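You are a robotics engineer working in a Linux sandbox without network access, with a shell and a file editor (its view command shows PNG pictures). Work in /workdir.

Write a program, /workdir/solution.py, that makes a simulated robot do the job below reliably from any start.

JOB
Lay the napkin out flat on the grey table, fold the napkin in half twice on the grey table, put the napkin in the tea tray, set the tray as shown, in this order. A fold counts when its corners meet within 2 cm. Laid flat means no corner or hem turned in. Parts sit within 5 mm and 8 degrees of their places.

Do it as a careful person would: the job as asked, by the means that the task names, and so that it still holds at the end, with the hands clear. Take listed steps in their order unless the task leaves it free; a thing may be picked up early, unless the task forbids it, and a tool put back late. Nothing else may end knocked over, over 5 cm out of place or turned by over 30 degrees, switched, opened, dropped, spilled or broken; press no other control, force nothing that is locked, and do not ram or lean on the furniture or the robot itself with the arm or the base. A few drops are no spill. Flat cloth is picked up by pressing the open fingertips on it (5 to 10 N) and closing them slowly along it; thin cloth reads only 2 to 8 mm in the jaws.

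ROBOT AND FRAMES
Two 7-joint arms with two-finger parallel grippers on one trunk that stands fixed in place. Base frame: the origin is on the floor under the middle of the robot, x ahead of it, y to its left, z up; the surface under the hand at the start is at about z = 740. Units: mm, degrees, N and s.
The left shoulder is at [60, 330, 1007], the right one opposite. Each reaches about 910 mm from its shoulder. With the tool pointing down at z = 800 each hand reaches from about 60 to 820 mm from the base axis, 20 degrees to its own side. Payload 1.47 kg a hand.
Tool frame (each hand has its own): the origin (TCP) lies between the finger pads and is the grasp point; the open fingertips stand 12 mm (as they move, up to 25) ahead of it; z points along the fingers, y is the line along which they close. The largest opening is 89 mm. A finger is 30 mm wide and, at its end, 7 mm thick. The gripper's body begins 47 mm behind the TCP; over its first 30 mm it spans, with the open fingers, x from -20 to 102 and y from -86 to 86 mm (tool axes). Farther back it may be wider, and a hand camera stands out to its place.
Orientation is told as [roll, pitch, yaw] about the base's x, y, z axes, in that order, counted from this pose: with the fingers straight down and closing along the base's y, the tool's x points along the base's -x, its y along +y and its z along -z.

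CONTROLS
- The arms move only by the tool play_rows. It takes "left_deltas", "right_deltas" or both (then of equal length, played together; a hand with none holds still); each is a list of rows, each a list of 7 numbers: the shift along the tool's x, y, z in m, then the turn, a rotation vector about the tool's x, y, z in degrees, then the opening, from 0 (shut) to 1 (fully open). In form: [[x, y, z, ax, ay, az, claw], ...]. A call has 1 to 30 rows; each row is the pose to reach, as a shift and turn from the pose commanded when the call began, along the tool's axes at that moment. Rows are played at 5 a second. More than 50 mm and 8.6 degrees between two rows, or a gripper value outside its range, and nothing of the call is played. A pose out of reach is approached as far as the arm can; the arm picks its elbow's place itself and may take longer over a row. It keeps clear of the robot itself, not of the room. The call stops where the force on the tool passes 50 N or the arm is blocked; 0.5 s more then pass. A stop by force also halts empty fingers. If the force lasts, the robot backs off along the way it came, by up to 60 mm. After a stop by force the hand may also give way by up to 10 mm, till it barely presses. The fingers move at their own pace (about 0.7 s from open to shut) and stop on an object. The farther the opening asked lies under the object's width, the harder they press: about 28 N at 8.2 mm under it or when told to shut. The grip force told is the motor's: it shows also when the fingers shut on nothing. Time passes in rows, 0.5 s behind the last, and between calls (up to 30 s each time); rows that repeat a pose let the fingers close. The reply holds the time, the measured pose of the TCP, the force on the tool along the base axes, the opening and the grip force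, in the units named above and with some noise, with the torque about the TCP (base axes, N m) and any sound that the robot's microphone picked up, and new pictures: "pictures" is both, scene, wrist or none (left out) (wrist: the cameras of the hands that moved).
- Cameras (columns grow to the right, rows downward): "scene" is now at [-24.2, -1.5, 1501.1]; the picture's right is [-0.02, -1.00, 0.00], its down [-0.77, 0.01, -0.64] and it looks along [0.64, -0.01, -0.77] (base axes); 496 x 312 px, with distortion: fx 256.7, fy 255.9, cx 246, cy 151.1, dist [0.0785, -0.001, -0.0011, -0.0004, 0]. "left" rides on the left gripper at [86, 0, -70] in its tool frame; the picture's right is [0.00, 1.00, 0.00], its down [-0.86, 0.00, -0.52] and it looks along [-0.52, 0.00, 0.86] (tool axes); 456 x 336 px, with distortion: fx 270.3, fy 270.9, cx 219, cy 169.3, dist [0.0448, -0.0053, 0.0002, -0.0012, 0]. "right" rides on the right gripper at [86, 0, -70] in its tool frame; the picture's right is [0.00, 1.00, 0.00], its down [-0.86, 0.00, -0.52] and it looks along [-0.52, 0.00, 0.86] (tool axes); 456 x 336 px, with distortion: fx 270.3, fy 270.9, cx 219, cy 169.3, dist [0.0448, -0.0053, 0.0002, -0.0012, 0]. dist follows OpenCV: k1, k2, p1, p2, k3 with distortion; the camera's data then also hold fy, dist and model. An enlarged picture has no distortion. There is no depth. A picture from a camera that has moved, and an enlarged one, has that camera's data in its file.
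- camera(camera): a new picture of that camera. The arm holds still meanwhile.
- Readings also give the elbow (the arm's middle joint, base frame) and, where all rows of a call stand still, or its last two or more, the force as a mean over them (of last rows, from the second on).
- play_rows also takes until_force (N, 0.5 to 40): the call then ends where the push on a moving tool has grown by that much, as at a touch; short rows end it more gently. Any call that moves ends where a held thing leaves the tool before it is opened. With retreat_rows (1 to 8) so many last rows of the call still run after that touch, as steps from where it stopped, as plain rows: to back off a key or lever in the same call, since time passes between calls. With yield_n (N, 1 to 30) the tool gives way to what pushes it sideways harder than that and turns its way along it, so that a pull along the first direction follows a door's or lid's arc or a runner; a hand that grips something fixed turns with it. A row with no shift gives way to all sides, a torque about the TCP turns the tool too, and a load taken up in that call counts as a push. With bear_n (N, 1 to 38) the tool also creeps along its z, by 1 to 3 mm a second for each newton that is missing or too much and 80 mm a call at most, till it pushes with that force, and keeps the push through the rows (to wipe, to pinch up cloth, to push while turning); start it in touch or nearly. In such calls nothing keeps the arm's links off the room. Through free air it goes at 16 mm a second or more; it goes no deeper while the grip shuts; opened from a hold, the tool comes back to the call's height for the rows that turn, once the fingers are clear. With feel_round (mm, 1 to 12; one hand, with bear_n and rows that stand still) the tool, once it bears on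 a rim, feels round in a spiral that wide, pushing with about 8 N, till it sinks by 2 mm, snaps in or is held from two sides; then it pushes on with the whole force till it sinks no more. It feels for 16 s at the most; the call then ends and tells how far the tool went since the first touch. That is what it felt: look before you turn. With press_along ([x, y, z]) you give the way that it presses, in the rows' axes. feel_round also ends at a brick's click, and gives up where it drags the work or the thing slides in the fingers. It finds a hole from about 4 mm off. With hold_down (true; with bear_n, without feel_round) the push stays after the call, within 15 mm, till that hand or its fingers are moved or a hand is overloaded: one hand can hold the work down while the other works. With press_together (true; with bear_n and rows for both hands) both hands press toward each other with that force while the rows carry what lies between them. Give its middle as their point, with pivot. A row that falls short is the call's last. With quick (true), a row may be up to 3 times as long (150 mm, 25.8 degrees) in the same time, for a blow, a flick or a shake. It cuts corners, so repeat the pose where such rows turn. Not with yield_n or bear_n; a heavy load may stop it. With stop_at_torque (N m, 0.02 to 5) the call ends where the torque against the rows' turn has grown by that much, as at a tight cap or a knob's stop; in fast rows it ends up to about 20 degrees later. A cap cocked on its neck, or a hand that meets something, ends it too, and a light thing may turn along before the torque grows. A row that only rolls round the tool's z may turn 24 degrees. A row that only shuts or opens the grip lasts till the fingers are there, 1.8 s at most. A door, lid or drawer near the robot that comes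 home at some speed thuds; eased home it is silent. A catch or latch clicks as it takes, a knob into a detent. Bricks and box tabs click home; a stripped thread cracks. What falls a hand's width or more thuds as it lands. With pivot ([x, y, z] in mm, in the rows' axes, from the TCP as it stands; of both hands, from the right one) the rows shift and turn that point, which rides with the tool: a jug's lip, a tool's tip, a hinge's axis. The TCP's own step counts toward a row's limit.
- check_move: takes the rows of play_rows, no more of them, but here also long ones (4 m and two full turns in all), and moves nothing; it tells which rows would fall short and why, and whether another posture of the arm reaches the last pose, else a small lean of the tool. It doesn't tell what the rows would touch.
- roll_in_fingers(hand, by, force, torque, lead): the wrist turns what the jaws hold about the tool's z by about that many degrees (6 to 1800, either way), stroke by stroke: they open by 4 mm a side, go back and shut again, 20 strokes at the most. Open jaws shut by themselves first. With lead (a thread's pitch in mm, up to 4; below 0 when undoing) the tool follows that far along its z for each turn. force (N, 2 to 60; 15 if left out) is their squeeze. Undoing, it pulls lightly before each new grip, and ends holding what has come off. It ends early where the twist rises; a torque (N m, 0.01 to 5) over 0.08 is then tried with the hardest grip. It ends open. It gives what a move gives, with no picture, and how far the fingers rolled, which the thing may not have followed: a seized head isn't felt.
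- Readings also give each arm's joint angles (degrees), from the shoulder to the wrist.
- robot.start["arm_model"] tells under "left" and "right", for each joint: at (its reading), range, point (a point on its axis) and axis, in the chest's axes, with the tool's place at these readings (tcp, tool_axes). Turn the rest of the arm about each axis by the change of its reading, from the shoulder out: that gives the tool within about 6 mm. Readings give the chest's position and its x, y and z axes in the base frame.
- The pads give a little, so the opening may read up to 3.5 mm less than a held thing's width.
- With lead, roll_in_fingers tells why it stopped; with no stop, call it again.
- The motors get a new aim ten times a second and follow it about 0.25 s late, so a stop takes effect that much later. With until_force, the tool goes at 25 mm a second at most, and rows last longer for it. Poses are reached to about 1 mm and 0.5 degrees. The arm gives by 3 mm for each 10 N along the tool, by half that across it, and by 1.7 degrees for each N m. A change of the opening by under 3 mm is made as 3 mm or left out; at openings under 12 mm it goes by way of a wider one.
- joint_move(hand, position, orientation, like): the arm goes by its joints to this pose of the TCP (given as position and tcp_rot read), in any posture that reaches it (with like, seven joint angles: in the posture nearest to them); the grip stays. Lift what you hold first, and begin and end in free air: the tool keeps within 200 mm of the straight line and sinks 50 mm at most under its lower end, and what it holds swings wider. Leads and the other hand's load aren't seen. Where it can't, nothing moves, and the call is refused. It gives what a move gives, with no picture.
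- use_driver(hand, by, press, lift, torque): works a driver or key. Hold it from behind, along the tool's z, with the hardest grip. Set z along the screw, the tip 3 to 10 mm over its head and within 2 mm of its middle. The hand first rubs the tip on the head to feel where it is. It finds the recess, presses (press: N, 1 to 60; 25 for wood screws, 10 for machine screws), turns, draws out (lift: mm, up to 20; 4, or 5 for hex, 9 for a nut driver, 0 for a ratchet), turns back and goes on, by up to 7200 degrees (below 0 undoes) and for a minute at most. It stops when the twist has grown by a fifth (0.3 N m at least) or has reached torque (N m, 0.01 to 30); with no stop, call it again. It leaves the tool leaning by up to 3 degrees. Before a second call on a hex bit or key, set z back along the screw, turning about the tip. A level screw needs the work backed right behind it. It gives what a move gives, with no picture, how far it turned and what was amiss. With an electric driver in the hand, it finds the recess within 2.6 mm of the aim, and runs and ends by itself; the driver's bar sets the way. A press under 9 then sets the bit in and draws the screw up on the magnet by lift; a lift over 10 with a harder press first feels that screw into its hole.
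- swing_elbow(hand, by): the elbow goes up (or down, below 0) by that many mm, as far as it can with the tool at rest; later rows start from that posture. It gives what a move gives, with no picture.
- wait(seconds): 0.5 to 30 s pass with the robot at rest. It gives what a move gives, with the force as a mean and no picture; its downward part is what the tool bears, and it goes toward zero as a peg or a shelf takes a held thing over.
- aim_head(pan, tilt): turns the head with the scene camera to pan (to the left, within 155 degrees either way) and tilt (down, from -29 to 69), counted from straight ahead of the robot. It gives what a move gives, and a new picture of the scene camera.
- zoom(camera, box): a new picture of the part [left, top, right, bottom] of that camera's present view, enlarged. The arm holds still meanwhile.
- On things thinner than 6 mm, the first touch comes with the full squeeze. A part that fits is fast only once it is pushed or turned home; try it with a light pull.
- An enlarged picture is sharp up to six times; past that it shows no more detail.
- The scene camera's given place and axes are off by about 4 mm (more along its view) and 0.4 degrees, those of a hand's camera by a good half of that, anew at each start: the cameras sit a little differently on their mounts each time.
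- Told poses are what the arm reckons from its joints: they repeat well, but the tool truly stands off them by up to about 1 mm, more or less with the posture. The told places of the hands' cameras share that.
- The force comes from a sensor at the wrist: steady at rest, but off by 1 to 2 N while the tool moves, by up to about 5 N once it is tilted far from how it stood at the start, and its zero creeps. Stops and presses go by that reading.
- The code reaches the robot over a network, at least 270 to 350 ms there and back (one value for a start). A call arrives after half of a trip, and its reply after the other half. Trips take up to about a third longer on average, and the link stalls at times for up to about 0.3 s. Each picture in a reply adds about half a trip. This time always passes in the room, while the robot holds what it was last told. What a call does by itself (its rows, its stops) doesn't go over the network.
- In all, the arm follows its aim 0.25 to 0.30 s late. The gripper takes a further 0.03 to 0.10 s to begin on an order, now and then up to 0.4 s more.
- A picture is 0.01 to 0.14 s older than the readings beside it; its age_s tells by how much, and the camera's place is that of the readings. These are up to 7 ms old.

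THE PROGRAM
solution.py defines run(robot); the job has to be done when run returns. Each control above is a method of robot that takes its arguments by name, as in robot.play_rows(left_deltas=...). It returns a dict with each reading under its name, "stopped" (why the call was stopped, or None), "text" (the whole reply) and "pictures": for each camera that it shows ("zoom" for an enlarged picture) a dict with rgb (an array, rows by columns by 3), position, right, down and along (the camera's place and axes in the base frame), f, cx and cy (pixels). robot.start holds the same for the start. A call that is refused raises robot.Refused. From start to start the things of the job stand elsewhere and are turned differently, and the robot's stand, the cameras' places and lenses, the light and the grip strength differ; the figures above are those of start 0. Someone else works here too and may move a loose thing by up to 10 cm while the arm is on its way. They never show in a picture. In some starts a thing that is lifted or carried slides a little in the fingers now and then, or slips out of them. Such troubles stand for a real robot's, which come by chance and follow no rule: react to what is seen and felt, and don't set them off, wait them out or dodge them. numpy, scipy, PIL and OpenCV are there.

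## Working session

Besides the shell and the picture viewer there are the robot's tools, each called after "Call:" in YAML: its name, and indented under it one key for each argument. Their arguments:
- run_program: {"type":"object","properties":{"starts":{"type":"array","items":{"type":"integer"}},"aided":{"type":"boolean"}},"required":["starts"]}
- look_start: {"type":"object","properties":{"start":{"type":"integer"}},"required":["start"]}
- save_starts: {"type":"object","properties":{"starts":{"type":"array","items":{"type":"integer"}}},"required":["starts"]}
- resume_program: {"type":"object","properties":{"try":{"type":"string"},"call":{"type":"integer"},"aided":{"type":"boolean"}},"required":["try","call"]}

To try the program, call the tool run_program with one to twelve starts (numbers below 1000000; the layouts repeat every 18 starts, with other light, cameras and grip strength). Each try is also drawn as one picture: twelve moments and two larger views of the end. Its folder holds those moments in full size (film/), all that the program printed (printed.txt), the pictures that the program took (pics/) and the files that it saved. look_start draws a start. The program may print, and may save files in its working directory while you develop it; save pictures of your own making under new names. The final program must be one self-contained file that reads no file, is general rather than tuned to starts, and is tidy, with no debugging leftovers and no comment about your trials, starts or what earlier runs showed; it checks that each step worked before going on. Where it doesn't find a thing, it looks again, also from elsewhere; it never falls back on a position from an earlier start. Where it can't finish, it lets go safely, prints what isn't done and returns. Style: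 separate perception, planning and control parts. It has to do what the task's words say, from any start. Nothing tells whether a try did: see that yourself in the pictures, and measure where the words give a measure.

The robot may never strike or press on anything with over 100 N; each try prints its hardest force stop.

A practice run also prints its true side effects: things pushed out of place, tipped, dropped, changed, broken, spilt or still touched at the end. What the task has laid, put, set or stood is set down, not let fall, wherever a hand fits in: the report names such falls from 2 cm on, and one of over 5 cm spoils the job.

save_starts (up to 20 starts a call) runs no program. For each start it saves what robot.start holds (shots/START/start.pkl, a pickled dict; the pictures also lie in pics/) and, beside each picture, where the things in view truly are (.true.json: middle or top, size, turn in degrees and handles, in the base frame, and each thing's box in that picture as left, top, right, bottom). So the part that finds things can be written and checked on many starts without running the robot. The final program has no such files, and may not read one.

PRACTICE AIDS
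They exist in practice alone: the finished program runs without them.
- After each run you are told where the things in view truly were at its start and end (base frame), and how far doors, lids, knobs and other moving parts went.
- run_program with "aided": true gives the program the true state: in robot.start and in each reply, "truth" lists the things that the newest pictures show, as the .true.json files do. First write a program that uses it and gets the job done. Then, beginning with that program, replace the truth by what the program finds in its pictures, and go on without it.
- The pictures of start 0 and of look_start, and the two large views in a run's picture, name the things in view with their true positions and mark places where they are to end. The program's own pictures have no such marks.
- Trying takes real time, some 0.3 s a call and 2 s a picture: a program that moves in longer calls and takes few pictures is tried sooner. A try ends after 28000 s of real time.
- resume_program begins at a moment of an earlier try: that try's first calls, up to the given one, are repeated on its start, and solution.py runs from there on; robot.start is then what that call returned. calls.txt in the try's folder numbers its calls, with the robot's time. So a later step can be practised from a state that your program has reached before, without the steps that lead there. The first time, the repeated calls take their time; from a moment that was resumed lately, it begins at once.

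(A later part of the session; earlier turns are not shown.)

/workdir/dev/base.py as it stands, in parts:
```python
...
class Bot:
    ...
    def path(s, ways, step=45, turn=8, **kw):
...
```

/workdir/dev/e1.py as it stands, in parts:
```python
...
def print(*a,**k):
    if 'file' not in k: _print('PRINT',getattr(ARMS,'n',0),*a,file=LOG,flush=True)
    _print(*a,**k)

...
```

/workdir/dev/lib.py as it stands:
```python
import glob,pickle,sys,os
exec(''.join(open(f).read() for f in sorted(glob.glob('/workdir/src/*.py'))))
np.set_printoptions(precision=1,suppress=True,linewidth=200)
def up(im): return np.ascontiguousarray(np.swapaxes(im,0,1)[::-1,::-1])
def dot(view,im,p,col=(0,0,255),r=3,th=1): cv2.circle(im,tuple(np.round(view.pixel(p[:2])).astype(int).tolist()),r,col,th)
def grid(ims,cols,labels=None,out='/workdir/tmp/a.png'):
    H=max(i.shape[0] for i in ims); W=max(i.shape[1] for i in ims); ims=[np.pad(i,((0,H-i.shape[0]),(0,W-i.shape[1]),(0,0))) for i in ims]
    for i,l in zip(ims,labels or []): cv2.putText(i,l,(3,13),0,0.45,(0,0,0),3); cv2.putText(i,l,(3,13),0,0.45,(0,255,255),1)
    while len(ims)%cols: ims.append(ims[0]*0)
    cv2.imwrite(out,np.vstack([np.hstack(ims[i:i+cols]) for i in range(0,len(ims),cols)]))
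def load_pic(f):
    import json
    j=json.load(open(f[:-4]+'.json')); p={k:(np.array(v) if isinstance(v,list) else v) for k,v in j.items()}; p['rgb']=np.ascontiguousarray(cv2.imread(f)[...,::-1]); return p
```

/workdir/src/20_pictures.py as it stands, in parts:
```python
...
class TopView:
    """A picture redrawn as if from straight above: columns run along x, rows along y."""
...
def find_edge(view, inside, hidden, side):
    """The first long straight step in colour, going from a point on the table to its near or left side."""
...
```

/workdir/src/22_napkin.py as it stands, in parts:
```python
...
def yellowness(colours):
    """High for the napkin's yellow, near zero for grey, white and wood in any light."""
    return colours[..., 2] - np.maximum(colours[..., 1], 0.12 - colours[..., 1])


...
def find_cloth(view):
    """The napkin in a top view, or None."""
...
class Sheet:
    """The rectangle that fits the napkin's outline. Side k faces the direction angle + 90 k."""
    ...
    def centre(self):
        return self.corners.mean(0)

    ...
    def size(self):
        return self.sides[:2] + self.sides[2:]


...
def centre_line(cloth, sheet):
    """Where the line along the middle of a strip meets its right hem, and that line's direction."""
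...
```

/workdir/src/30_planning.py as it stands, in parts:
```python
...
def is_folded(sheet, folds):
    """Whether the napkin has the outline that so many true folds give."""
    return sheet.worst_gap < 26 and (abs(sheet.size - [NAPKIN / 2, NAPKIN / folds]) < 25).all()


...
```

```bash
cd /workdir && cat src/00_head.py src/10_geometry.py src/20_pictures.py src/22_napkin.py
```

```text
"""Lay a napkin flat, fold it twice, put it in the tea tray and set the tray.

Parts: geometry, perception, planning, control, and the steps of the job.
Lengths are in mm, angles in degrees, places in the robot's base frame.
"""
from collections import Counter, namedtuple
from contextlib import suppress
from functools import partial
from itertools import product

import cv2
import numpy as np
from scipy import ndimage, optimize
from scipy.spatial.transform import Rotation

HANDS = ("left", "right")
SIDE = {"left": 1, "right": -1}
SHOULDER = {"left": np.array([60.0, 330.0, 1007.0]), "right": np.array([60.0, -330.0, 1007.0])}
LEFT_HAND_RANGE = (850.0, -77.0)            # the farthest ahead and to the right that it can press on the table
HAND_CAMERA = np.array([86.0, 0.0, -70.0])  # in the tool's frame
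CAMERA_SLANT = 31.0                         # between the hand camera's view and the fingers
FINGER_DEPTH = 97.0                         # how far ahead of that camera the fingers are
FULL_OPEN = 88.8
TABLE = 740.0                               # height of the table's top
NAPKIN = 294.0                              # side of the napkin
STRIPE = 6.0                                # width of its white stripes, one of which lies along a hem
STRIPE_PITCH = NAPKIN / 10
CORNERS = np.array([(1, 1), (-1, 1), (-1, -1), (1, -1)])
TRAY_SIZE = (230.0, 320.0)
TRAY_FLOOR = 5.0                            # over the table
TRAY_RIM = 18.0
BED_SIZE = (218.0, 208.0)                   # of the tray's compartment for the napkin


class Failed(Exception):
    """A step of the job could not be done."""


class Slipped(Failed):
    """What a hand held has left it."""


# ----------------------------------------------------------------------------
# Geometry
#
# A pose is an array [x, y, z, heading, lean_x, lean_y, opening]. The heading is the
# side on which the hand's camera sits, the lean is the way the fingers point away
# from straight down. Poses of this form can be blended linearly.
# ----------------------------------------------------------------------------

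def unit(degrees):
    return np.array([np.cos(np.radians(degrees)), np.sin(np.radians(degrees))])


def azimuth(v):
    return float(np.degrees(np.arctan2(v[1], v[0])))


def wrap(degrees, around=0.0):
    return (degrees - around + 180.0) % 360.0 - 180.0 + around


def distance(a, b):
    return float(np.linalg.norm(np.asarray(a, float) - b))


def leaning(lean):
    return Rotation.from_rotvec([lean[1], -lean[0], 0.0], degrees=True)


def tool_axes(heading, lean):
    """The tool's x, y and z as the columns of a matrix."""
    turn = leaning(lean) * Rotation.from_euler("z", heading, degrees=True)
    return turn.as_matrix() @ np.diag([1.0, -1.0, -1.0])


def axes_of(pose):
    return tool_axes(pose[3], pose[4:6])


def heading_and_lean(axes):
    along = axes[:, 2]
    lean = np.degrees(np.arctan2(np.hypot(*along[:2]), -along[2])) * unit(azimuth(along))
    return azimuth(leaning(lean).inv().apply(axes[:, 0])), lean


def finger_length(opening):
    """How far the fingertips stand ahead of the TCP: the fingers swing on links."""
    return np.sqrt(62.0 ** 2 - ((opening - 13.0) / 2) ** 2) - 36.8


def tcp_at(point, heading, lean=(0, 0), opening=0.0):
    return np.array([*point, heading, *lean, opening], float)


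def pinch_at(point, heading, lean=(0, 0), opening=0.0):
    """The pose in which the fingertips, once shut, meet at the point."""
    return tcp_at(point - tool_axes(heading, lean)[:, 2] * finger_length(0.0), heading, lean, opening)


def tips_at(point, heading, lean=(0, 0), opening=0.0):
    """The pose with the fingertips on either side of the point, their lowest edge at its height."""
    axes = tool_axes(heading, lean)
    tcp = point - axes[:, 2] * finger_length(opening)
    tcp[2] += 13.0 * abs(axes[2, 0]) + (opening / 2 + 5.0) * abs(axes[2, 1])
    return tcp_at(tcp, heading, lean, opening)


def lower_finger_at(point, heading, lean, opening):
    """The pose of a leaning tool with the inner edge of its lower fingertip at the point."""
    axes = tool_axes(heading, lean)
    upward = axes[:, 1] * np.sign(axes[2, 1])
    return tcp_at(point + upward * opening / 2 - axes[:, 2] * finger_length(opening), heading, lean, opening)


def camera_at(point, heading):
    """The pose in which the hand's camera is at the point and looks straight down."""
    lean = CAMERA_SLANT * unit(heading)
    return tcp_at(point - tool_axes(heading, lean) @ HAND_CAMERA, heading, lean, FULL_OPEN)


def over_table(xy, height):
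    return np.array([xy[0], xy[1], TABLE + height])


def shifted(pose, by):
    return pose + np.r_[by, 0, 0, 0, 0]


def opened(pose, opening):
    return np.r_[pose[:6], opening]


def lean_to_reach(hand, point, spare=15.0):
    """The least lean, away from the shoulder, with which the fingertips reach the point."""
    out = point[:2] - SHOULDER[hand][:2]
    for degrees in range(61):
        cos, sin = unit(degrees)
        wrist = (np.hypot(*out) - 76 * cos - 272 * sin, point[2] + 272 * cos - 76 * sin - SHOULDER[hand][2])
        if np.hypot(*wrist) < 648.0 - spare:
            break
    return degrees * unit(azimuth(out))


def arm_span(hand, pose):
    """How far the wrist is from the shoulder: the arm works well between 250 and 620."""
    along = axes_of(pose)[:, 2]
    wrist = pose[:3] - 247 * along - SHOULDER[hand]
    aside = np.linalg.norm(np.cross(wrist, along))
    return float(np.hypot(wrist @ along, aside - 76))


def hand_balls(pose):
    """Centres and radii of balls that wrap the fingers, the gripper, its camera and the wrist."""
    half = pose[6] / 2
    balls = [(92, 0, -78, 26), (62, 0, -110, 16), (-55, 0, -150, 25), (0, 0, -170, 48), (0, 0, -220, 52),
             (0, 0, -265, 55)]
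    for side in (-1, 1):
        balls += [(0, side * (half + 4), 8, 18), (0, side * (half + 22), -40, 26), (0, side * 28, -80, 42),
                  (0, side * 28, -125, 42)]
    balls = np.array(balls, float)
    return pose[:3] + balls[:, :3] @ axes_of(pose).T, balls[:, 3]


def gap_between(pose, other):
    (centres, radii), (other_centres, other_radii) = hand_balls(pose), hand_balls(other)
    spans = np.linalg.norm(centres[:, None] - other_centres[None], axis=2)
    return float((spans - radii[:, None] - other_radii[None]).min())


# ----------------------------------------------------------------------------
# Perception: pictures and the table
# ----------------------------------------------------------------------------

def project(picture, points):
    """Pixel places of points given in the base frame."""
    rays = np.asarray(points, float) - picture["position"]
    depth = np.maximum(rays @ picture["along"], 1e-3)
    x, y = rays @ picture["right"] / depth, rays @ picture["down"] / depth
    k1, k2, p1, p2, k3 = picture.get("dist", (0,) * 5)
    r2 = np.minimum(x * x + y * y, 4.0)
    gain = 1 + r2 * (k1 + r2 * (k2 + r2 * k3))
    x, y = (x * gain + 2 * p1 * x * y + p2 * (r2 + 2 * x * x), y * gain + p1 * (r2 + 2 * y * y) + 2 * p2 * x * y)
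    return np.stack([picture["cx"] + picture["f"] * x, picture["cy"] + picture.get("fy", picture["f"]) * y], -1)


def sample(image, pixels):
    """The image's values at any array of pixel places."""
    coordinates = [pixels[..., 1], pixels[..., 0]]
    if image.ndim == 2:
        return ndimage.map_coordinates(image, coordinates, output=float, order=1, mode="nearest")
    return np.stack([sample(image[..., k], pixels) for k in range(image.shape[2])], -1)


def tones(rgb):
    """Logarithms of brightness, red over green and green over blue: shade shifts only the first."""
    red, green, blue = np.moveaxis(np.log(np.asarray(rgb, np.float32) + 4), -1, 0)
    return np.stack([green, red - green, green - blue], -1)


def disc(radius):
    return cv2.getStructuringElement(cv2.MORPH_ELLIPSE, (2 * int(radius) + 1,) * 2)


def grown(mask, by):
    """The mask grown, or shrunk for a negative number, by so many pixels."""
    return (cv2.dilate if by > 0 else cv2.erode)(mask.astype(np.uint8), disc(abs(by))) > 0


def blobs(mask, least_area=1):
    """The mask's connected pieces, the largest first."""
    count, labels, stats, _ = cv2.connectedComponentsWithStats(mask.astype(np.uint8))
    areas = stats[:, cv2.CC_STAT_AREA]
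    return [labels == k for k in sorted(range(1, count), key=lambda k: -areas[k]) if areas[k] >= least_area]


def fit_line(along, across, tolerance):
    """Offset and slope of the line through most of the points, and the share of them on it."""
    slopes = np.linspace(-0.12, 0.12, 49)
    misses = [np.median(abs(across - s * along - np.median(across - s * along))) for s in slopes]
    slope = slopes[int(np.argmin(misses))]
    offset = np.median(across - slope * along)
    for _ in range(3):
        near = abs(across - offset - slope * along) < tolerance
        if near.sum() > 5:
            slope, offset = np.polyfit(along[near], across[near], 1)
    return offset, slope, near.mean()


class TopView:
    """A picture redrawn as if from straight above: columns run along x, rows along y."""

    def __init__(self, picture, centre, half, scale=1.0, height=TABLE, fingers=False):
        self.picture, self.scale, self.height = picture, scale, height
        self.origin = np.asarray(centre[:2], float) - half
        steps = np.arange(0, 2 * half, scale)
        self.x, self.y = np.meshgrid(self.origin[0] + steps, self.origin[1] + steps)
        pixels = project(picture, np.stack([self.x, self.y, np.full_like(self.x, height)], -1)).astype(np.float32)
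        column, row = pixels[..., 0], pixels[..., 1]
        rows, columns = picture["rgb"].shape[:2]
        self.seen = (column > 1) & (column < columns - 2) & (row > 1) & (row < rows - 2)
        self.rgb = cv2.remap(picture["rgb"], column, row, cv2.INTER_CUBIC, borderMode=cv2.BORDER_REPLICATE)
        self.tones = tones(cv2.GaussianBlur(self.rgb.astype(np.float32), (0, 0), 0.8))
        if fingers:
            beside = (row > 0.6 * rows) & (abs(column - picture["cx"]) > 0.16 * columns)
            black = (self.tones[..., 0] < np.median(self.tones[..., 0][self.seen]) - 0.6) & (self.tones[..., 1] < 0.25)
            self.seen &= ~grown(beside & black, 5 / scale)

    def place(self, pixels):
        return self.origin + np.asarray(pixels, float) * self.scale

    def pixel(self, places):
        return (np.asarray(places, float) - self.origin) / self.scale

    def at(self, image, places):
        return sample(image, self.pixel(places))

    def places(self, mask):
        return np.stack([self.x[mask], self.y[mask]], 1)


class Edge(namedtuple("Edge", "offset slope")):
    """An edge of the table: x as a function of y for the near one, y of x for the left one."""

    def __call__(self, along):
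        return self.offset + self.slope * along


def find_edge(view, inside, hidden, side):
    """The first long straight step in colour, going from a point on the table to its near or left side."""
    arrange = (lambda a: a[:, ::-1]) if side == "near" else (lambda a: np.swapaxes(a, 0, 1))
    outward, along = (view.x, view.y) if side == "near" else (view.y, view.x)
    start = inside[0 if side == "near" else 1]
    outward, along = arrange(outward)[0], arrange(along)[:, 0]
    colours = ndimage.gaussian_filter(arrange(view.tones) * [1.0, 2.0, 2.0], (2, 0, 0))
    step = np.linalg.norm(ndimage.gaussian_filter1d(colours, 1.5, axis=1, order=1), axis=2) / view.scale
    usable = arrange(grown(view.seen, -4) & ~grown(hidden, 14 / view.scale))
    strong = ndimage.maximum_filter1d(step > 0.035, 5, axis=1) & usable
    first = int(np.argmin(abs(outward - start)))
    rows = np.arange(len(along))
    best = []
    for slope in np.linspace(-0.1, 0.1, 21):
        columns = np.arange(len(outward))[None] + np.round(slope * (rows - rows.mean())).astype(int)[:, None]
        columns = np.clip(columns, 0, len(outward) - 1)
        hits = strong[rows[:, None], columns].sum(0) * view.scale
        room = usable[rows[:, None], columns].sum(0) * view.scale
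        best += [(k, hits[k], columns[:, k]) for k in np.flatnonzero((hits > 120) & (hits > 0.55 * room)) if k > first]
    if not best:
        return None
    nearest = min(k for k, _, _ in best)
    line = max((c for c in best if c[0] < nearest + 16 / view.scale), key=lambda c: c[1])[2]
    points = []
    for row in np.flatnonzero(strong[rows, line]):
        window = np.arange(max(line[row] - 5, 0), min(line[row] + 6, len(outward)))
        weights = np.maximum(step[row, window] - 0.6 * step[row, window].max(), 0)
        points.append((along[row], np.average(outward[window], weights=weights + 1e-9)))
    offset, slope, _ = fit_line(*np.transpose(points), 1.5)
    return Edge(offset, slope)


# ----------------------------------------------------------------------------
# Perception: the napkin
# ----------------------------------------------------------------------------

Room = namedtuple("Room", "near far right left")  # the free part of the table that the left hand can work on
FAR, LEFT, NEAR, RIGHT = range(4)                 # the sides of the napkin


def yellowness(colours):
    """High for the napkin's yellow, near zero for grey, white and wood in any light."""
    return colours[..., 2] - np.maximum(colours[..., 1], 0.12 - colours[..., 1])


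class Cloth:
    """The napkin as it lies in a top view."""

    def __init__(self, view, mask, yellow):
        self.view, self.mask, self.yellow = view, mask, yellow
        self.area = mask.sum() * view.scale ** 2
        self.centre = view.places(mask).mean(0)
        self.whole = not (grown(mask, 3) & ~view.seen).any()
        contour = max(cv2.findContours(mask.astype(np.uint8), cv2.RETR_EXTERNAL, cv2.CHAIN_APPROX_NONE)[0], key=len)
        points = view.place(contour[:, 0])
        if cv2.contourArea(contour, oriented=True) < 0:
            points = points[::-1]
        run = np.r_[0, np.cumsum(np.linalg.norm(np.diff(points, axis=0), axis=1))]
        # The outline runs anticlockwise in steps of 2 mm.
        self.outline = np.stack([np.interp(np.arange(0, run[-1], 2.0), run, points[:, k]) for k in (0, 1)], 1)

    def across_stripes(self, places, blur=8.0):
        """The direction across the stripes at each place."""
        inner = grown(self.mask, -4 / self.view.scale)
        slope_y, slope_x = np.gradient(cv2.GaussianBlur(self.yellow, (0, 0), 1.0 / self.view.scale))
        doubled = [cv2.GaussianBlur(part * inner, (0, 0), blur / self.view.scale)
                   for part in (slope_x ** 2 - slope_y ** 2, 2 * slope_x * slope_y)]
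        angle = np.arctan2(self.view.at(doubled[1], places), self.view.at(doubled[0], places)) / 2
        return np.stack([np.cos(angle), np.sin(angle)], -1)

    def tangents(self, reach=5):
        chords = np.roll(self.outline, -reach, 0) - np.roll(self.outline, reach, 0)
        return chords / np.maximum(np.linalg.norm(chords, axis=1, keepdims=True), 1e-6)


def find_cloth(view):
    """The napkin in a top view, or None."""
    yellow = yellowness(view.tones)
    seeds = grown(grown((yellow > 0.22) & view.seen, -2 / view.scale), 8 / view.scale)
    pieces = blobs(seeds, 3000 / view.scale ** 2)
    if not pieces:
        return None
    around = grown(pieces[0], 30 / view.scale) & ~grown(pieces[0], 6 / view.scale) & view.seen
    ground, cloth = np.median(yellow[around]), np.percentile(yellow[pieces[0]], 65)
    yellow = ((yellow - ground) / (cloth - ground)).astype(np.float32)
    mask = (yellow > 0.45) & grown(pieces[0], 12 / view.scale) & view.seen
    mask = grown(grown(mask, -1 / view.scale), 1 / view.scale)
    mask = grown(grown(mask, 7 / view.scale), -7 / view.scale)
    return Cloth(view, ndimage.binary_fill_holes(blobs(mask)[0]), yellow)


def longest_hem(cloth):
    """The longest stretch of the outline on which the stripes end, and its inward normals."""
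    tangents = cloth.tangents()
    inward = tangents[:, ::-1] * [-1, 1]
    across = cloth.across_stripes(cloth.outline + 12 * inward)
    deep = cloth.view.at(cloth.mask.astype(float), cloth.outline + 40 * inward) > 0.5
    score = np.where((abs((across * tangents).sum(1)) > 0.7) & deep, 1.0, -1.5)
    best, total, first = (0.0, 0, 1), 0.0, 0
    for k, value in enumerate(np.tile(score, 2)):
        total, first = (total + value, first) if total > 0 else (value, k)
        if total > best[0] and k - first < len(score):
            best = (total, first, k + 1)
    stretch = np.arange(best[1], best[2]) % len(score)
    return cloth.outline[stretch], inward[stretch]


class Sheet:
    """The rectangle that fits the napkin's outline. Side k faces the direction angle + 90 k."""

    def __init__(self, cloth):
        outline, tangents = cloth.outline, cloth.tangents(8)
        angles = np.arctan2(tangents[:, 1], tangents[:, 0])
        angle = np.angle(np.exp(4j * angles).sum()) / 4
        for _ in range(3):
            angle = np.angle(np.exp(4j * angles[np.cos(4 * (angles - angle)) > 0.85]).sum() + 1e-6) / 4
        self.angle = float(np.degrees(angle))
        self.normals = np.array([unit(self.angle + 90 * k) for k in range(4)])
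        self.sides = np.zeros(4)
        for k, normal in enumerate(self.normals):
            out = outline @ normal
            on_side = (out > out.max() - 25) & (abs(tangents @ normal) < 0.25)
            self.sides[k] = np.median(out[on_side]) if on_side.any() else out.max()
        corner_gaps = np.linalg.norm(outline[None] - self.corners[:, None], axis=2).min(1)
        self.worst_gap = max(corner_gaps.max(), abs((outline @ self.normals.T - self.sides).max(1)).max())
        self.bluntness = [self.missing_tip(outline, k) for k in range(4)]
        self.add_white_hem(cloth)

    def missing_tip(self, outline, k):
        """By how much corner k falls short of the point where the two hems beside it would meet."""
        inside = (self.corners[k] - outline) @ self.normals[[k, (k + 1) % 4]].T
        hems = [inside[(along > 32) & (along < 75) & (across < 28), i] for i, (across, along)
                in enumerate((inside.T, inside.T[::-1]))]
        return (inside.sum(1).min() - sum(np.median(hem) if len(hem) else 0 for hem in hems)) / np.sqrt(2)

    def add_white_hem(self, cloth):
        """The yellow outline leaves out a white hem: it lies along the stripes, on the paler side."""
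        across = cloth.across_stripes(self.centre[None], 40.0)[0]
        first = int(abs(across @ self.normals[1]) > 0.7)
        paleness = cloth.view.tones[..., 0] + cloth.view.tones[..., 2]
        scores = []
        for k in (first, first + 2):
            hem = np.linspace(self.corners[k - 1], self.corners[k], 30)[3:-3]
            on, beyond = (cloth.view.at(paleness, hem + out * self.normals[k]) for out in (4, 11))
            scores.append(np.median(on - beyond))
        self.white_side = first + 2 * int(scores[1] > scores[0])
        self.sides[self.white_side] += STRIPE

    @property
    def corners(self):
        """Corner k lies between the sides k and k + 1."""
        feet = self.sides[:, None] * self.normals
        return feet + np.roll(feet, -1, 0)

    @property
    def centre(self):
        return self.corners.mean(0)

    @property
    def size(self):
        return self.sides[:2] + self.sides[2:]


def stripe_edge(cloth, sheet, place, inward):
    """The point of a side hem, near the place, that lies a whole number of stripes from the white hem."""
    if sheet.white_side in (LEFT, RIGHT):
        return place
    runs, lanes = np.arange(-20.0, 20.1, 0.5), np.multiply.outer(np.arange(0.0, 24.0, 2.0), inward)
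    ahead = -sheet.normals[sheet.white_side]
    yellow = cloth.view.at(cloth.yellow, place + lanes[:, None] + np.multiply.outer(runs + STRIPE / 2, ahead)).mean(0)
    yellow = ndimage.gaussian_filter1d(yellow, STRIPE, mode="nearest") + (abs(runs) > STRIPE_PITCH / 2)
    return place + runs[yellow.argmin()] * ahead


def centre_line(cloth, sheet):
    """Where the line along the middle of a strip meets its right hem, and that line's direction."""
    places = cloth.view.places(cloth.mask)
    runs = places @ sheet.normals[LEFT]
    right, left = (places[abs(runs - run) < 12].mean(0) for run in (25 - sheet.sides[RIGHT], sheet.sides[LEFT] - 40))
    along = unit(azimuth(left - right))
    return right - 25 * along, along


def find_room(cloth):
    """The free part of the table round the napkin, or None if an edge is not in the picture."""
    view = cloth.view
    left = find_edge(view, cloth.centre, cloth.mask, "left")
    near = left and find_edge(view, cloth.centre, cloth.mask | (view.y > left(view.x)), "near")
    if near is None:
        return None
    near = near(cloth.centre[1] - 100)
    left = left(near + 110)
    table = (view.x > near + 10) & (view.x < near + 400) & (view.y < left - 10) & view.seen & ~grown(cloth.mask, 15)
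    warmth = view.tones[..., 1] - np.median(view.tones[..., 1][table])
    things = grown(grown(table & (warmth > 0.1) & (view.y < cloth.centre[1] - 150), -4), 4)
    far, right = LEFT_HAND_RANGE
    return Room(near, min(near + 385, far), max(view.y[things].max(initial=-np.inf) + 30, right), left)


def centred(picture):
    """A hand's picture with its camera's place corrected: the shut fingers stand straight ahead of that place."""
    row, first = int(picture["cy"] + 0.25 * picture["f"]), int(picture["cx"]) - 60
    band = tones(picture["rgb"][row - 12:row + 13, first:first + 121])
    black = (band[..., 0] < np.percentile(band[..., 0], 80) - 0.6) & (yellowness(band) < 0.15)
    column = first + np.nonzero(black)[1].mean() if black.any() else picture["cx"]
    aside = FINGER_DEPTH * (column - picture["cx"]) / picture["f"]
    return {**picture, "position": picture["position"] - aside * np.array(picture["right"])}


def overlength(picture, place, sheet, inward):
    """By how much the cloth trails farther on the far side of a pinched and lifted place than on its near side."""
    view = TopView(centred(picture), place, 200)
    runs, lanes = np.arange(130.0, 20.0, -1), np.multiply.outer(np.arange(-8.0, 12.0, 2.0), inward)
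    bare = []
    for way in sheet.normals[[FAR, NEAR]]:
        yellow = view.at(yellowness(view.tones), place + lanes[:, None] + np.multiply.outer(runs, way))
        bare.append(np.median((yellow > np.mean(np.percentile(yellow, (10, 90)))).argmax(1)))
    return bare[1] - bare[0] + STRIPE * {FAR: 1, NEAR: -1}.get(sheet.white_side, 0)
```

```bash
cd /workdir && cat src/30_planning.py src/40_control.py src/60_job.py
```

```text
# ----------------------------------------------------------------------------
# Planning: the napkin
# ----------------------------------------------------------------------------

Grip = namedtuple("Grip", "place heading")
HANG = 110.0  # how far the pack hangs under the fingertips that hold its spine


def hand_for(place):
    return "left" if place[1] > LEFT_HAND_RANGE[1] else "right"


def hem_middle(cloth):
    """A place just inside the middle of the longest free hem, heading into the cloth."""
    hem, inward = longest_hem(cloth)
    middle = len(hem) // 2
    heading = azimuth(inward[max(middle - 10, 0):middle + 10].mean(0))
    return Grip(hem[middle] + 22 * unit(heading), wrap(heading, 90))


def within(room, place, margin):
    return np.clip(place, [room.near + margin, room.right + margin], [room.far - margin, room.left - margin])


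def corner_towards(cloth, room, direction, inset=38.0):
    """A place to press on, just inside the cloth's farthest point in that direction."""
    tip = cloth.outline[np.argmax(cloth.outline @ unit(direction))]
    place = tip - inset * unit(azimuth(tip - cloth.centre))
    return np.array([max(place[0], room.near + 22), min(place[1], room.left - 22)])


def room_corner(room, direction):
    """How far a corner of the cloth may be drawn in that direction."""
    ahead, leftward = unit(direction) > 0
    return np.array([room.far - 65 if ahead else room.near + 70, room.left - 40 if leftward else room.right + 35])


def brushing(hand, sheet, corner):
    """The poses that skim the shut fingertips outward over a corner of the sheet."""
    tip, inward = sheet.corners[corner], -unit(sheet.angle + 45 + 90 * corner)
    lean = lean_to_reach(hand, over_table(tip, 60))
    return [tips_at(over_table(tip + inset * inward, height), 0, lean)
            for inset, height in ((40, 70), (40, 12), (38, 4), (38, 4), (20, 4), (0, 4), (-6, 4), (-6, 60))]


def is_open(sheet, slack):
    """Whether the napkin shows its whole square, with no corner or hem turned in."""
    return sheet.worst_gap < 11 and max(sheet.bluntness) < 9 and sheet.size.min() > NAPKIN - slack


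def is_nearly_open(sheet):
    return sheet.worst_gap < 45 and sheet.size.min() > NAPKIN - 30


def is_folded(sheet, folds):
    """Whether the napkin has the outline that so many true folds give."""
    return sheet.worst_gap < 26 and (abs(sheet.size - [NAPKIN / 2, NAPKIN / folds]) < 25).all()


def middle_line(cloth, sheet):
    """For each hand its end of the line that halves the sheet from left to right, its camera outside."""
    left, right = (stripe_edge(cloth, sheet, sheet.centre + (sheet.size[1] / 2 - 14) * outward, -outward)
                   for outward in sheet.normals[[LEFT, RIGHT]])
    return {"left": Grip(left, azimuth(left - right)), "right": Grip(right, azimuth(right - left))}


def ready_to_fold(sheet, room):
    """Whether the sheet lies wholly on the table, where both hands can take it."""
    on_table = sheet.corners[:, 0].min() > room.near and sheet.corners[:, 1].max() < room.left
    reach = distance(sheet.corners[2:].mean(0), SHOULDER["right"][:2])
    return on_table and reach < 690 and abs(sheet.angle) < 20


def folding_place(room):
    """Where the flat sheet's middle is to lie: on a far table, close to the near edge."""
    return np.array([np.clip(620, room.near + 163, room.near + 175), room.right + NAPKIN / 2])


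def tow(sheet, side, centre, inset=30.0):
    """Where to press inside that side, and where to draw that place to, to bring the sheet square to a new centre."""
    out, heading = sheet.size[side % 2] / 2 - inset, 90 * (side % 2)
    return (Grip(sheet.centre + out * sheet.normals[side], heading + sheet.angle),
            Grip(centre + out * unit(90 * side), heading))


def overhanging(sheet, room, side, by):
    """The sheet's centre when its near or its left side hangs so far over the table's edge."""
    (x, y), (depth, width) = folding_place(room), sheet.size
    return np.array([room.near - by + depth / 2, y] if side == NEAR else [x, room.left + by - width / 2])


def leaning_back(hand, point, heading, by):
    """The pinch whose fingers point back towards the robot by as near that angle as the arm's reach allows."""
    poses = [pinch_at(point, heading, (change - by, 0)) for change in sorted(np.arange(-30, 60, 2.5), key=abs)]
    return min(poses, key=lambda pose: max(abs(arm_span(hand, pose) - 435) - 190, 0))


def carrying(point, heading, slant, tilt=0.0):
    """The pose that holds a hanging pack by its upper edge, which runs along the heading.

    The fingers come in at the slant within the pack's plane; the tilt turns that plane about the edge.
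    """
    turn = Rotation.from_rotvec([*tilt * unit(heading), 0], degrees=True).as_matrix()
    return pinch_at(point, *heading_and_lean(turn @ tool_axes(heading, slant * unit(heading))))


def handing_over(place, slant):
    """The left hand's pose at the pack's closed corner, and the right hand's round the middle of its spine."""
    spine, inward = (np.r_[0, unit(slant + turn)] for turn in (-135, -45))
    corner = over_table(place, 220)
    return carrying(corner, 90, slant), carrying(corner + 60 * spine + 15 * inward, -90, -45 - slant)


def trailing(hand, place, room):
    """The poses that lift the napkin from a place, clear of everything, and trail it out on the free table."""
    points = [over_table(place, 390)] + [over_table(folding_place(room) + [0, run * SIDE[hand] - 25], height)
                                         for run, height in ((-85, 390), (-65, 160), (85, 25))]
    return [pinch_at(point, 0, lean_to_reach(hand, point)) for point in points]


def way_into(tray):
    """The right hand's poses that draw a hanging pack over the tray's right rim, which combs its corners straight."""
    heading = (tray.row + 90) % 180 - 90
    path = ((0, 200, 0), (165, 175, 0), (165, HANG + 12, 0), (120, HANG - 2, 5), (75, HANG - 8, 15), (35, 85, 28),
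            (-5, 55, 40), (-42, 26, 45))
    for slant in range(0, 31, 2):
        poses = [carrying(over_table(tray.bed + run * unit(heading - 90), height), heading, slant, -tilt)
                 for run, height, tilt in path]
        if max(arm_span("right", pose) for pose in poses) < 635:
            break
    return poses


# ----------------------------------------------------------------------------
# Control
# ----------------------------------------------------------------------------

PARKED = {hand: tcp_at([400, 420 * side, 1030], 0, opening=FULL_OPEN) for hand, side in SIDE.items()}


class Arms:
    """Moves the hands along poses and keeps the robot's latest readings."""

    def __init__(self, robot):
        self.robot = robot
        self.readings = dict(robot.start)
        self.camera_error = {hand: np.zeros(2) for hand in HANDS}  # along the picture's right and down
        self.opening = {hand: self.width(hand) for hand in HANDS}       # as last asked for

    def call(self, control, **arguments):
        try:
            reply = getattr(self.robot, control)(**arguments)
        except self.robot.Refused as refusal:
            raise Failed(f"the robot refused a move: {refusal}") from None
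        self.readings.update(reply)
        return reply

    def width(self, hand):
        return self.readings[hand + "_gripper_width"]

    def holds(self, hand):
        return self.width(hand) > self.opening[hand] + 0.7 and self.readings[hand + "_grip_force"] > 5

    def force(self, hand):
        return np.array(self.readings[hand + "_ft_force"])

    def measured(self, hand):
        """Where the hand stands, its opening being the one last asked for."""
        axes = Rotation.from_euler("xyz", self.readings[hand + "_tcp_rot"], degrees=True).as_matrix()
        heading, lean = heading_and_lean(axes @ np.diag([-1.0, 1.0, -1.0]))
        position = np.array(self.readings[hand + "_position"], float)
        return tcp_at(position, wrap(heading, azimuth(position - SHOULDER[hand])), lean, self.opening[hand])

    def pose(self, hand):
        """Where the hand was told to stand: it gives way to the force on it."""
        pose, force = self.measured(hand), self.force(hand)
        if np.linalg.norm(force) < 2.5:
            return pose
        axes = axes_of(pose)
        return shifted(pose, -axes @ (axes.T @ force * [0.15, 0.15, 0.3]))

    def move(self, ways, step=45.0, turn=8.0, **options):
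        """Takes each named hand through its list of poses, the hands in step with each other."""
        now = {hand: self.pose(hand) for hand in ways}
        rows = {hand: [] for hand in ways}
        for goals in zip(*ways.values()):
            goals = {hand: np.array(goal, float) for hand, goal in zip(ways, goals)}
            count = 1
            for hand, goal in goals.items():
                goal[3] = wrap(goal[3], azimuth(goal[:3] - SHOULDER[hand]))
                change = goal - now[hand]
                count = max(count, np.linalg.norm(change[:3]) / step, np.linalg.norm(change[3:6]) / turn)
            for hand, goal in goals.items():
                rows[hand] += list(np.linspace(now[hand], goal, int(np.ceil(count)) + 1)[1:])
            now = goals
        return self.play(rows, **options)

    def go(self, hand, *poses, **options):
        return self.move({hand: poses}, **options)

    def play(self, rows, **options):
        count = len(next(iter(rows.values())))
        base = {hand: self.pose(hand) for hand in HANDS}
        if min(gap_between(*(rows[h][k] if h in rows else base[h] for h in HANDS)) for k in range(count)) < 0:
            raise Failed("the hands would meet")
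        for first in range(0, count, 30):
            deltas = {}
            for hand in rows:
                part = rows[hand][first:first + 30]
                deltas[hand + "_deltas"] = [self.row(base[hand], pose) for pose in part]
                base[hand], self.opening[hand] = part[-1], part[-1][6]
            reply = self.call("play_rows", **deltas, **options)
            if reply["stopped"] and "left the tool" in reply["stopped"]:
                raise Slipped("what was held has slipped out")
            if reply["stopped"]:
                if "until_force" not in options:
                    raise Failed("a move was stopped: " + reply["stopped"])
                break
            if "out of reach" in reply["text"] and any(distance(self.pose(h)[:3], base[h][:3]) > 10 for h in rows):
                raise Failed("a place is out of reach")
        return reply

    @staticmethod
    def row(base, pose):
        back = axes_of(base).T
        turn = Rotation.from_matrix(back @ axes_of(pose)).as_rotvec(degrees=True)
        return np.r_[back @ (pose[:3] - base[:3]) / 1000, turn, np.clip(pose[6] / FULL_OPEN, 0, 1)].tolist()

    def swing(self, hand, pose, posture=None):
        """Goes through free air to the pose: by the joints, to end in that posture or elbow up, or else straight."""
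        out = azimuth(pose[:3] - SHOULDER[hand])
        side = SIDE[hand]
        angles = Rotation.from_matrix(axes_of(pose) @ np.diag([-1.0, 1.0, -1.0])).as_euler("xyz", degrees=True)
        try:
            self.call("joint_move", hand=hand, position=pose[:3].tolist(), orientation=angles.tolist(),
                      like=posture or [-side * out, 0, 0, 100, 0, 70, side * wrap(pose[3] - out)])
        except Failed:
            self.go(hand, pose)
        if abs(self.opening[hand] - pose[6]) > 1:
            self.go(hand, pose, pose, pose)

    def park(self, hand):
        if distance(self.pose(hand)[:3], PARKED[hand][:3]) > 20:
            self.go(hand, PARKED[hand])

    def rise(self, hands, by, opening):
        """Lifts the hands straight up, whether or not they lose hold of something on the way."""
        poses = {hand: opened(shifted(self.pose(hand), [0, 0, by]), opening) for hand in hands}
        for _ in range(3):
            with suppress(Slipped):
                return self.move({hand: [pose] for hand, pose in poses.items()})

    def let_go(self, hand):
        """Lowers what the hand holds until it rests, opens the fingers and lifts them clear."""
        pose = self.pose(hand)
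        if self.holds(hand):
            with suppress(Slipped):
                self.creep(hand, shifted(pose, [0, 0, TABLE + 20 - pose[2]]))
        pose = opened(self.measured(hand), min(self.width(hand) + 16, FULL_OPEN))
        self.go(hand, pose, pose, pose, shifted(pose, [0, 0, max(TABLE + 150 - pose[2], 0)]), step=25)

    def creep(self, hand, pose):
        """Goes slowly to the pose. Tells whether the tool met something on the way and stopped there."""
        return bool(self.go(hand, pose, step=3, until_force=3.0)["stopped"])

    def picture(self, hand):
        picture = self.call("camera", camera=hand)["pictures"][hand]
        error = self.camera_error[hand] @ [picture["right"], picture["down"]]
        return {**picture, "position": picture["position"] - error}

    def calibrate(self, hand, pictures, places):
        """Learns how the camera sits from where one thing is seen in two pictures with different headings."""
        first, second = (np.array([picture["right"][:2], picture["down"][:2]]) for picture in pictures)
        error = np.linalg.solve((first - second).T, places[0] - places[1])
        if np.linalg.norm(error) > 9:
            raise Failed("a thing has moved between two pictures")
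        self.camera_error[hand] += error


# ----------------------------------------------------------------------------
# The job
# ----------------------------------------------------------------------------

def insist(step, recover, tries):
    """Does a step, and after a failure recovers and tries it again."""
    for left in reversed(range(tries)):
        try:
            return step()
        except Failed as failure:
            recover()
            if not left:
                raise
            print(f"Trying again: {failure}.")


def run(robot):
    arms = Arms(robot)
    napkin = NapkinWork(arms)
    undone = "the napkin is not folded and stowed, and the tray is not set"
    try:
        napkin.find()
        tea = TrayWork(arms, napkin.room)
        insist(partial(napkin.fold_and_stow, tea), napkin.recover, 3)
        undone = "the tray is not fully set"
        free_hand = partial(arms.let_go, "right")
        insist(tea.calibrate, free_hand, 3)
        insist(tea.set_tray, free_hand, 9)
        undone = "the napkin no longer lies well in the tray"
        insist(partial(napkin.settle, tea.tray), free_hand, 2)
        print("Done: the napkin lies folded in the tray, and the tray is set.")
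    except Failed as failure:
        print(f"Not done: {undone}, because {failure}.")
    for hand in HANDS:
        with suppress(Failed):
            arms.swing(hand, PARKED[hand])
```

```bash
cd /workdir && cat > dev/f2view.py <<'EOF'
# f2view.py RUN... : top view of the pack after the second fold for each start
exec(open('/workdir/dev/lib.py').read())
ims=[];labs=[]
for d in sorted(sum((glob.glob(f'/workdir/runs/{r}*') for r in sys.argv[1:]),[])):
    for f in sorted(glob.glob(d+'/pics/*_left.png'))[-8:]:
        p=load_pic(f)
        if 'fy' not in p and 'f' not in p: continue
        c=find_cloth(TopView(p,p['position'],420,fingers=True))
        if c is None: continue
        s=Sheet(c)
        if is_folded(s,2):
            v=TopView(p,s.centre,110,scale=0.7)
            ims.append(up(v.rgb[...,::-1]).copy()); labs.append(os.path.basename(d)[-3:]+' '+os.path.basename(f)[:3]+f' {s.size.round()} {s.worst_gap:.0f}'); break
grid(ims,4,labs)
EOF
python3 dev/f2view.py 091_
```

```text
(no output)
```

View /workdir/tmp/a.png

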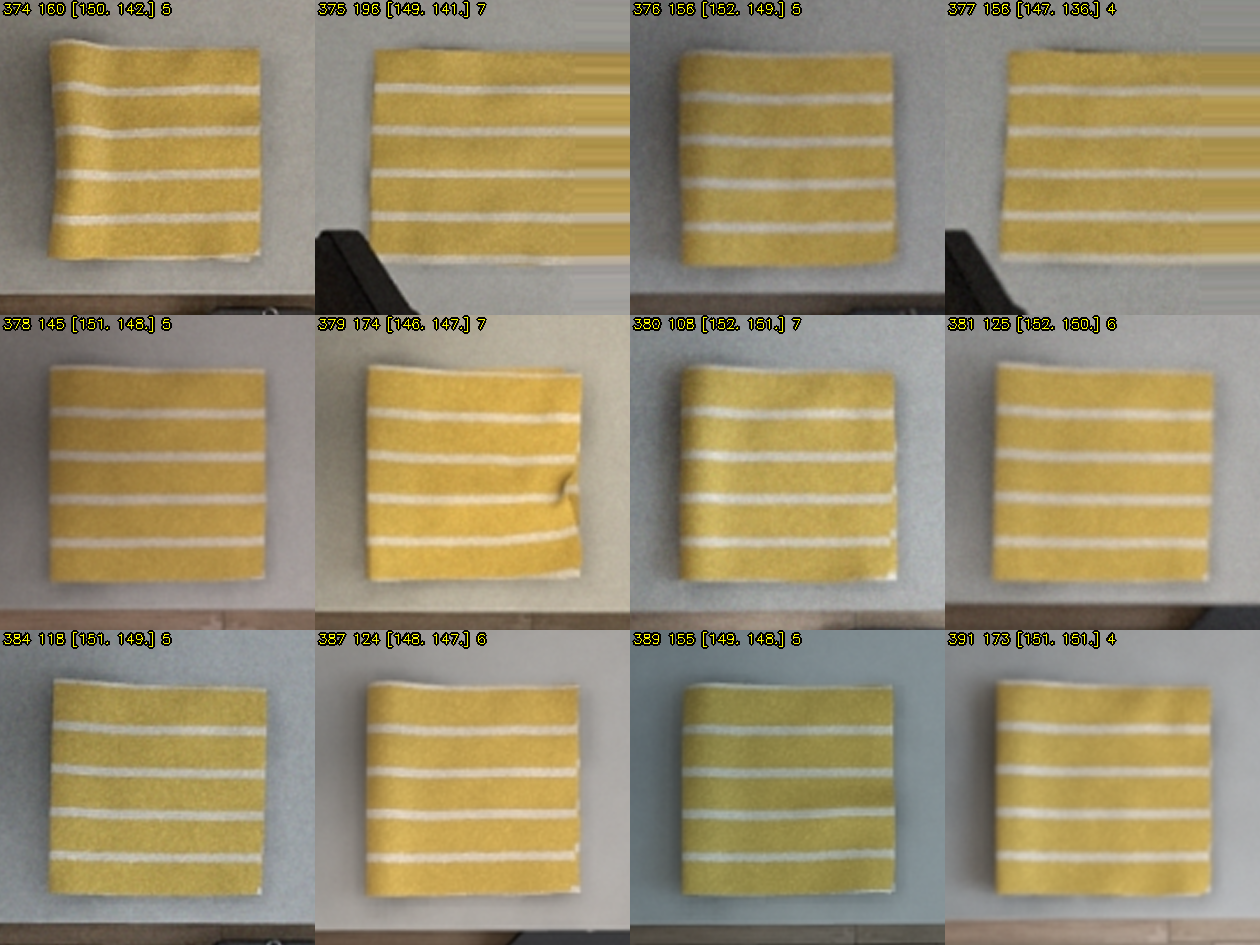

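```bash
cd /workdir && cat > dev/stripview.py <<'EOF'
# stripview.py RUN_startK n n n ... : top views of the strip
exec(open('/workdir/dev/lib.py').read())
ims=[];labs=[]
d='/workdir/runs/'+sys.argv[1]
for n in sys.argv[2:]:
    p=load_pic(f'{d}/pics/{int(n):03d}_left.png')
    c=find_cloth(TopView(p,p['position'],420,fingers=True)); s=Sheet(c)
    v=TopView(p,s.centre,190,scale=0.62)
    ims.append(up(v.rgb[...,::-1])[120:-120].copy()); labs.append(n+f' {s.size.round()} {s.worst_gap:.0f} c{s.centre.round()} a{s.angle:.1f}')
grid(ims,2,labs)
EOF
ls runs/091_start379/pics/*left.png | tail -12; python3 dev/stripview.py 091_start379 133 143 149 156 163 174 2>&1 | tail -3
```

```text
runs/091_start379/pics/115_left.png
runs/091_start379/pics/117_left.png
runs/091_start379/pics/124_left.png
runs/091_start379/pics/133_left.png
runs/091_start379/pics/136_left.png
runs/091_start379/pics/143_left.png
runs/091_start379/pics/149_left.png
runs/091_start379/pics/156_left.png
runs/091_start379/pics/163_left.png
runs/091_start379/pics/174_left.png
runs/091_start379/pics/181_left.png
runs/091_start379/pics/188_left.png
```

View /workdir/tmp/a.png

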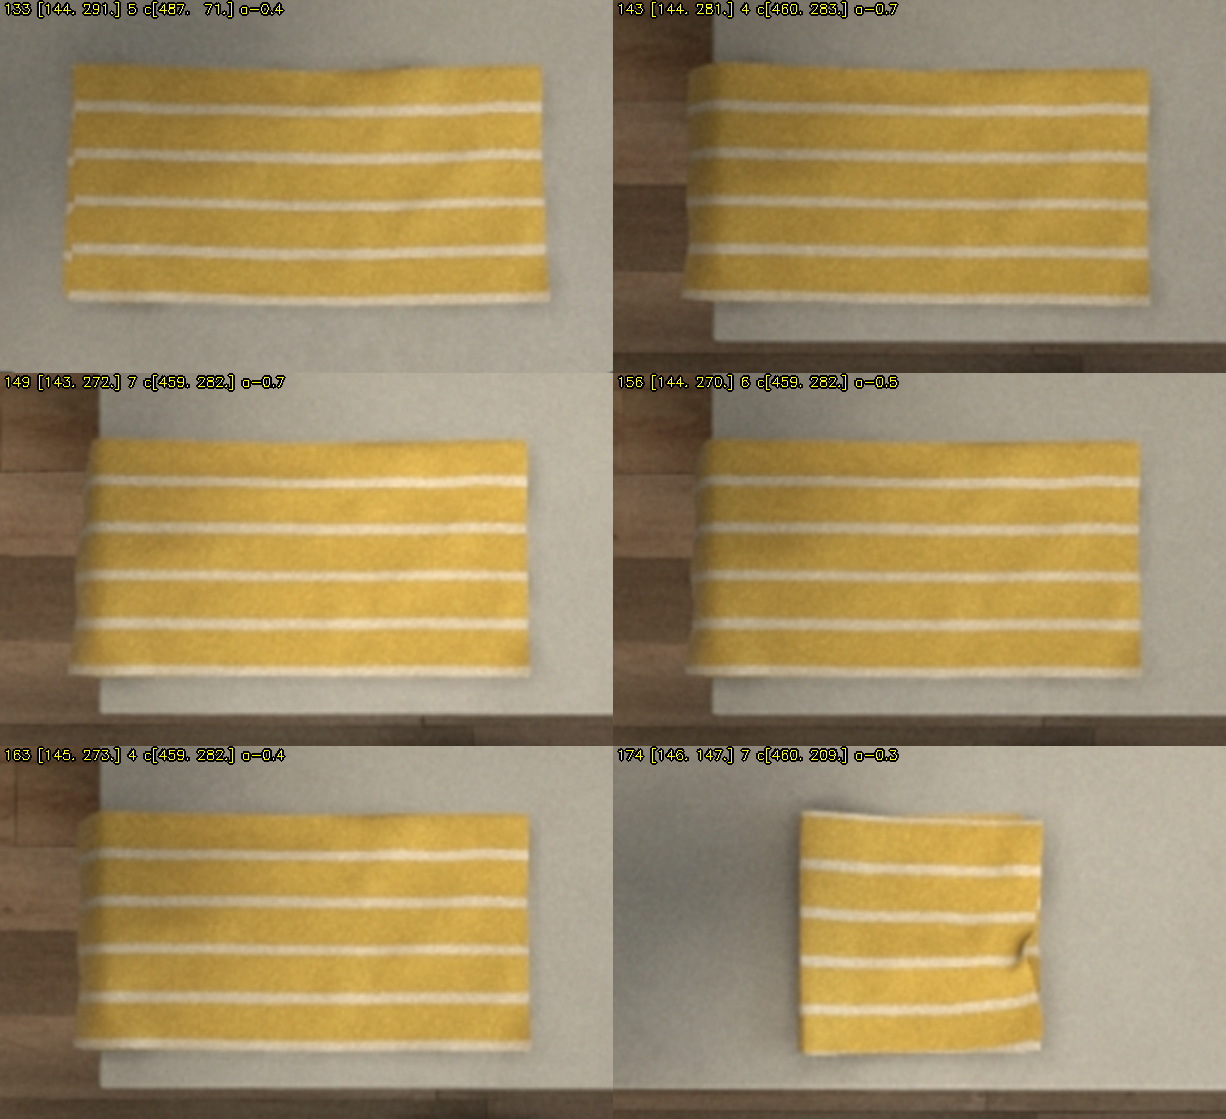

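```bash
cd /workdir && cat > dev/stripnum.py <<'EOF'
# stripnum.py RUN... : strip measures before the second fold
exec(open('/workdir/dev/lib.py').read())
for d in sorted(sum((glob.glob(f'/workdir/runs/{r}*') for r in sys.argv[1:]),[])):
    out=[];L=None;length=None
    for f in sorted(glob.glob(d+'/pics/*_left.png'))[-11:]:
        p=load_pic(f)
        if p['along'][2]>-0.98: continue
        c=find_cloth(TopView(p,p['position'],420,fingers=True))
        s=c and Sheet(c)
        if s and c.whole and is_folded(s,1) and length is None: length=s.size[1]; out.append(f'len {length:.0f}'); continue
        if length is None: continue
        if L is None:
            place=p['position'][:2]; v=TopView(p,place,140); e=find_edge(v,place-[0,20],yellowness(v.tones)>0.22,'left')
            L=e(place[0]-40) if e else np.nan; out.append(f'edge {L:.0f}'); continue
        if s and is_folded(s,2): break
        if s:
            r,a=centre_line(c,s); out.append(f'[over {r[1]+length-L:.0f} seen {r[1]+s.size[1]-L:.0f} short {length-s.size[1]:.0f} a {a[0]:.3f}]')
    print(os.path.basename(d),*out)
EOF
python3 dev/stripnum.py 091_ 078_ 076_
```

```text
076_start266 len 292 edge nan [over nan seen nan short 5 a 0.011]
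076_start267 len 293 edge nan
076_start268 len 295 edge nan [over nan seen nan short 17 a -0.001] [over nan seen nan short 16 a 0.001]
076_start269 len 296 edge nan
076_start270 len 292 edge nan
076_start271 len 298 edge nan
076_start272 len 298 edge nan
076_start273 len 298 edge nan
076_start274 len 298 edge nan [over nan seen nan short 23 a -0.005] [over nan seen nan short 23 a -0.007] [over nan seen nan short 10 a -0.011]
076_start275 len 294 edge nan
076_start276 len 296 edge nan
076_start278 len 288 edge nan [over nan seen nan short 17 a 0.010] [over nan seen nan short 16 a 0.013]
078_start342 len 293 edge nan
078_start343 len 292 edge nan
078_start344 len 293 edge nan
078_start345 len 298 edge nan
078_start346 len 296 edge nan
078_start349 len 299 edge nan
078_start350 len 297 edge nan
078_start351 len 295 edge nan
078_start353 len 297 edge nan
078_start355 len 298 edge nan
078_start357 len 296 edge nan
078_start358 len 293 edge nan
091_start374 len 294 edge 414 [over 22 seen 17 short 5 a 0.007]
091_start375 len 299 edge 515 [over 22 seen 18 short 4 a 0.005]
091_start376 len 301 edge 415 [over 23 seen 19 short 4 a -0.004]
091_start377 len 295 edge 469 [over 20 seen 19 short 1 a 0.008]
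091_start378 len 295 edge 566 [over 21 seen 14 short 7 a 0.003]
091_start379 len 291 edge 415 [over 19 seen 9 short 10 a 0.014] [over 23 seen 3 short 20 a 0.003] [over 23 seen 2 short 21 a 0.005] [over 22 seen 4 short 18 a 0.007]
091_start380 len 298 edge 414 [over 21 seen 19 short 2 a 0.011]
091_start381 len 295 edge 516 [over 21 seen 18 short 3 a 0.018]
091_start384 len 292 edge 415 [over 20 seen 16 short 4 a 0.019]
091_start387 len 291 edge 413 [over 20 seen 14 short 6 a 0.007]
091_start389 len 294 edge 464 [over 21 seen 19 short 2 a -0.003]
091_start391 len 293 edge 566 [over 20 seen 17 short 3 a 0.010]
```

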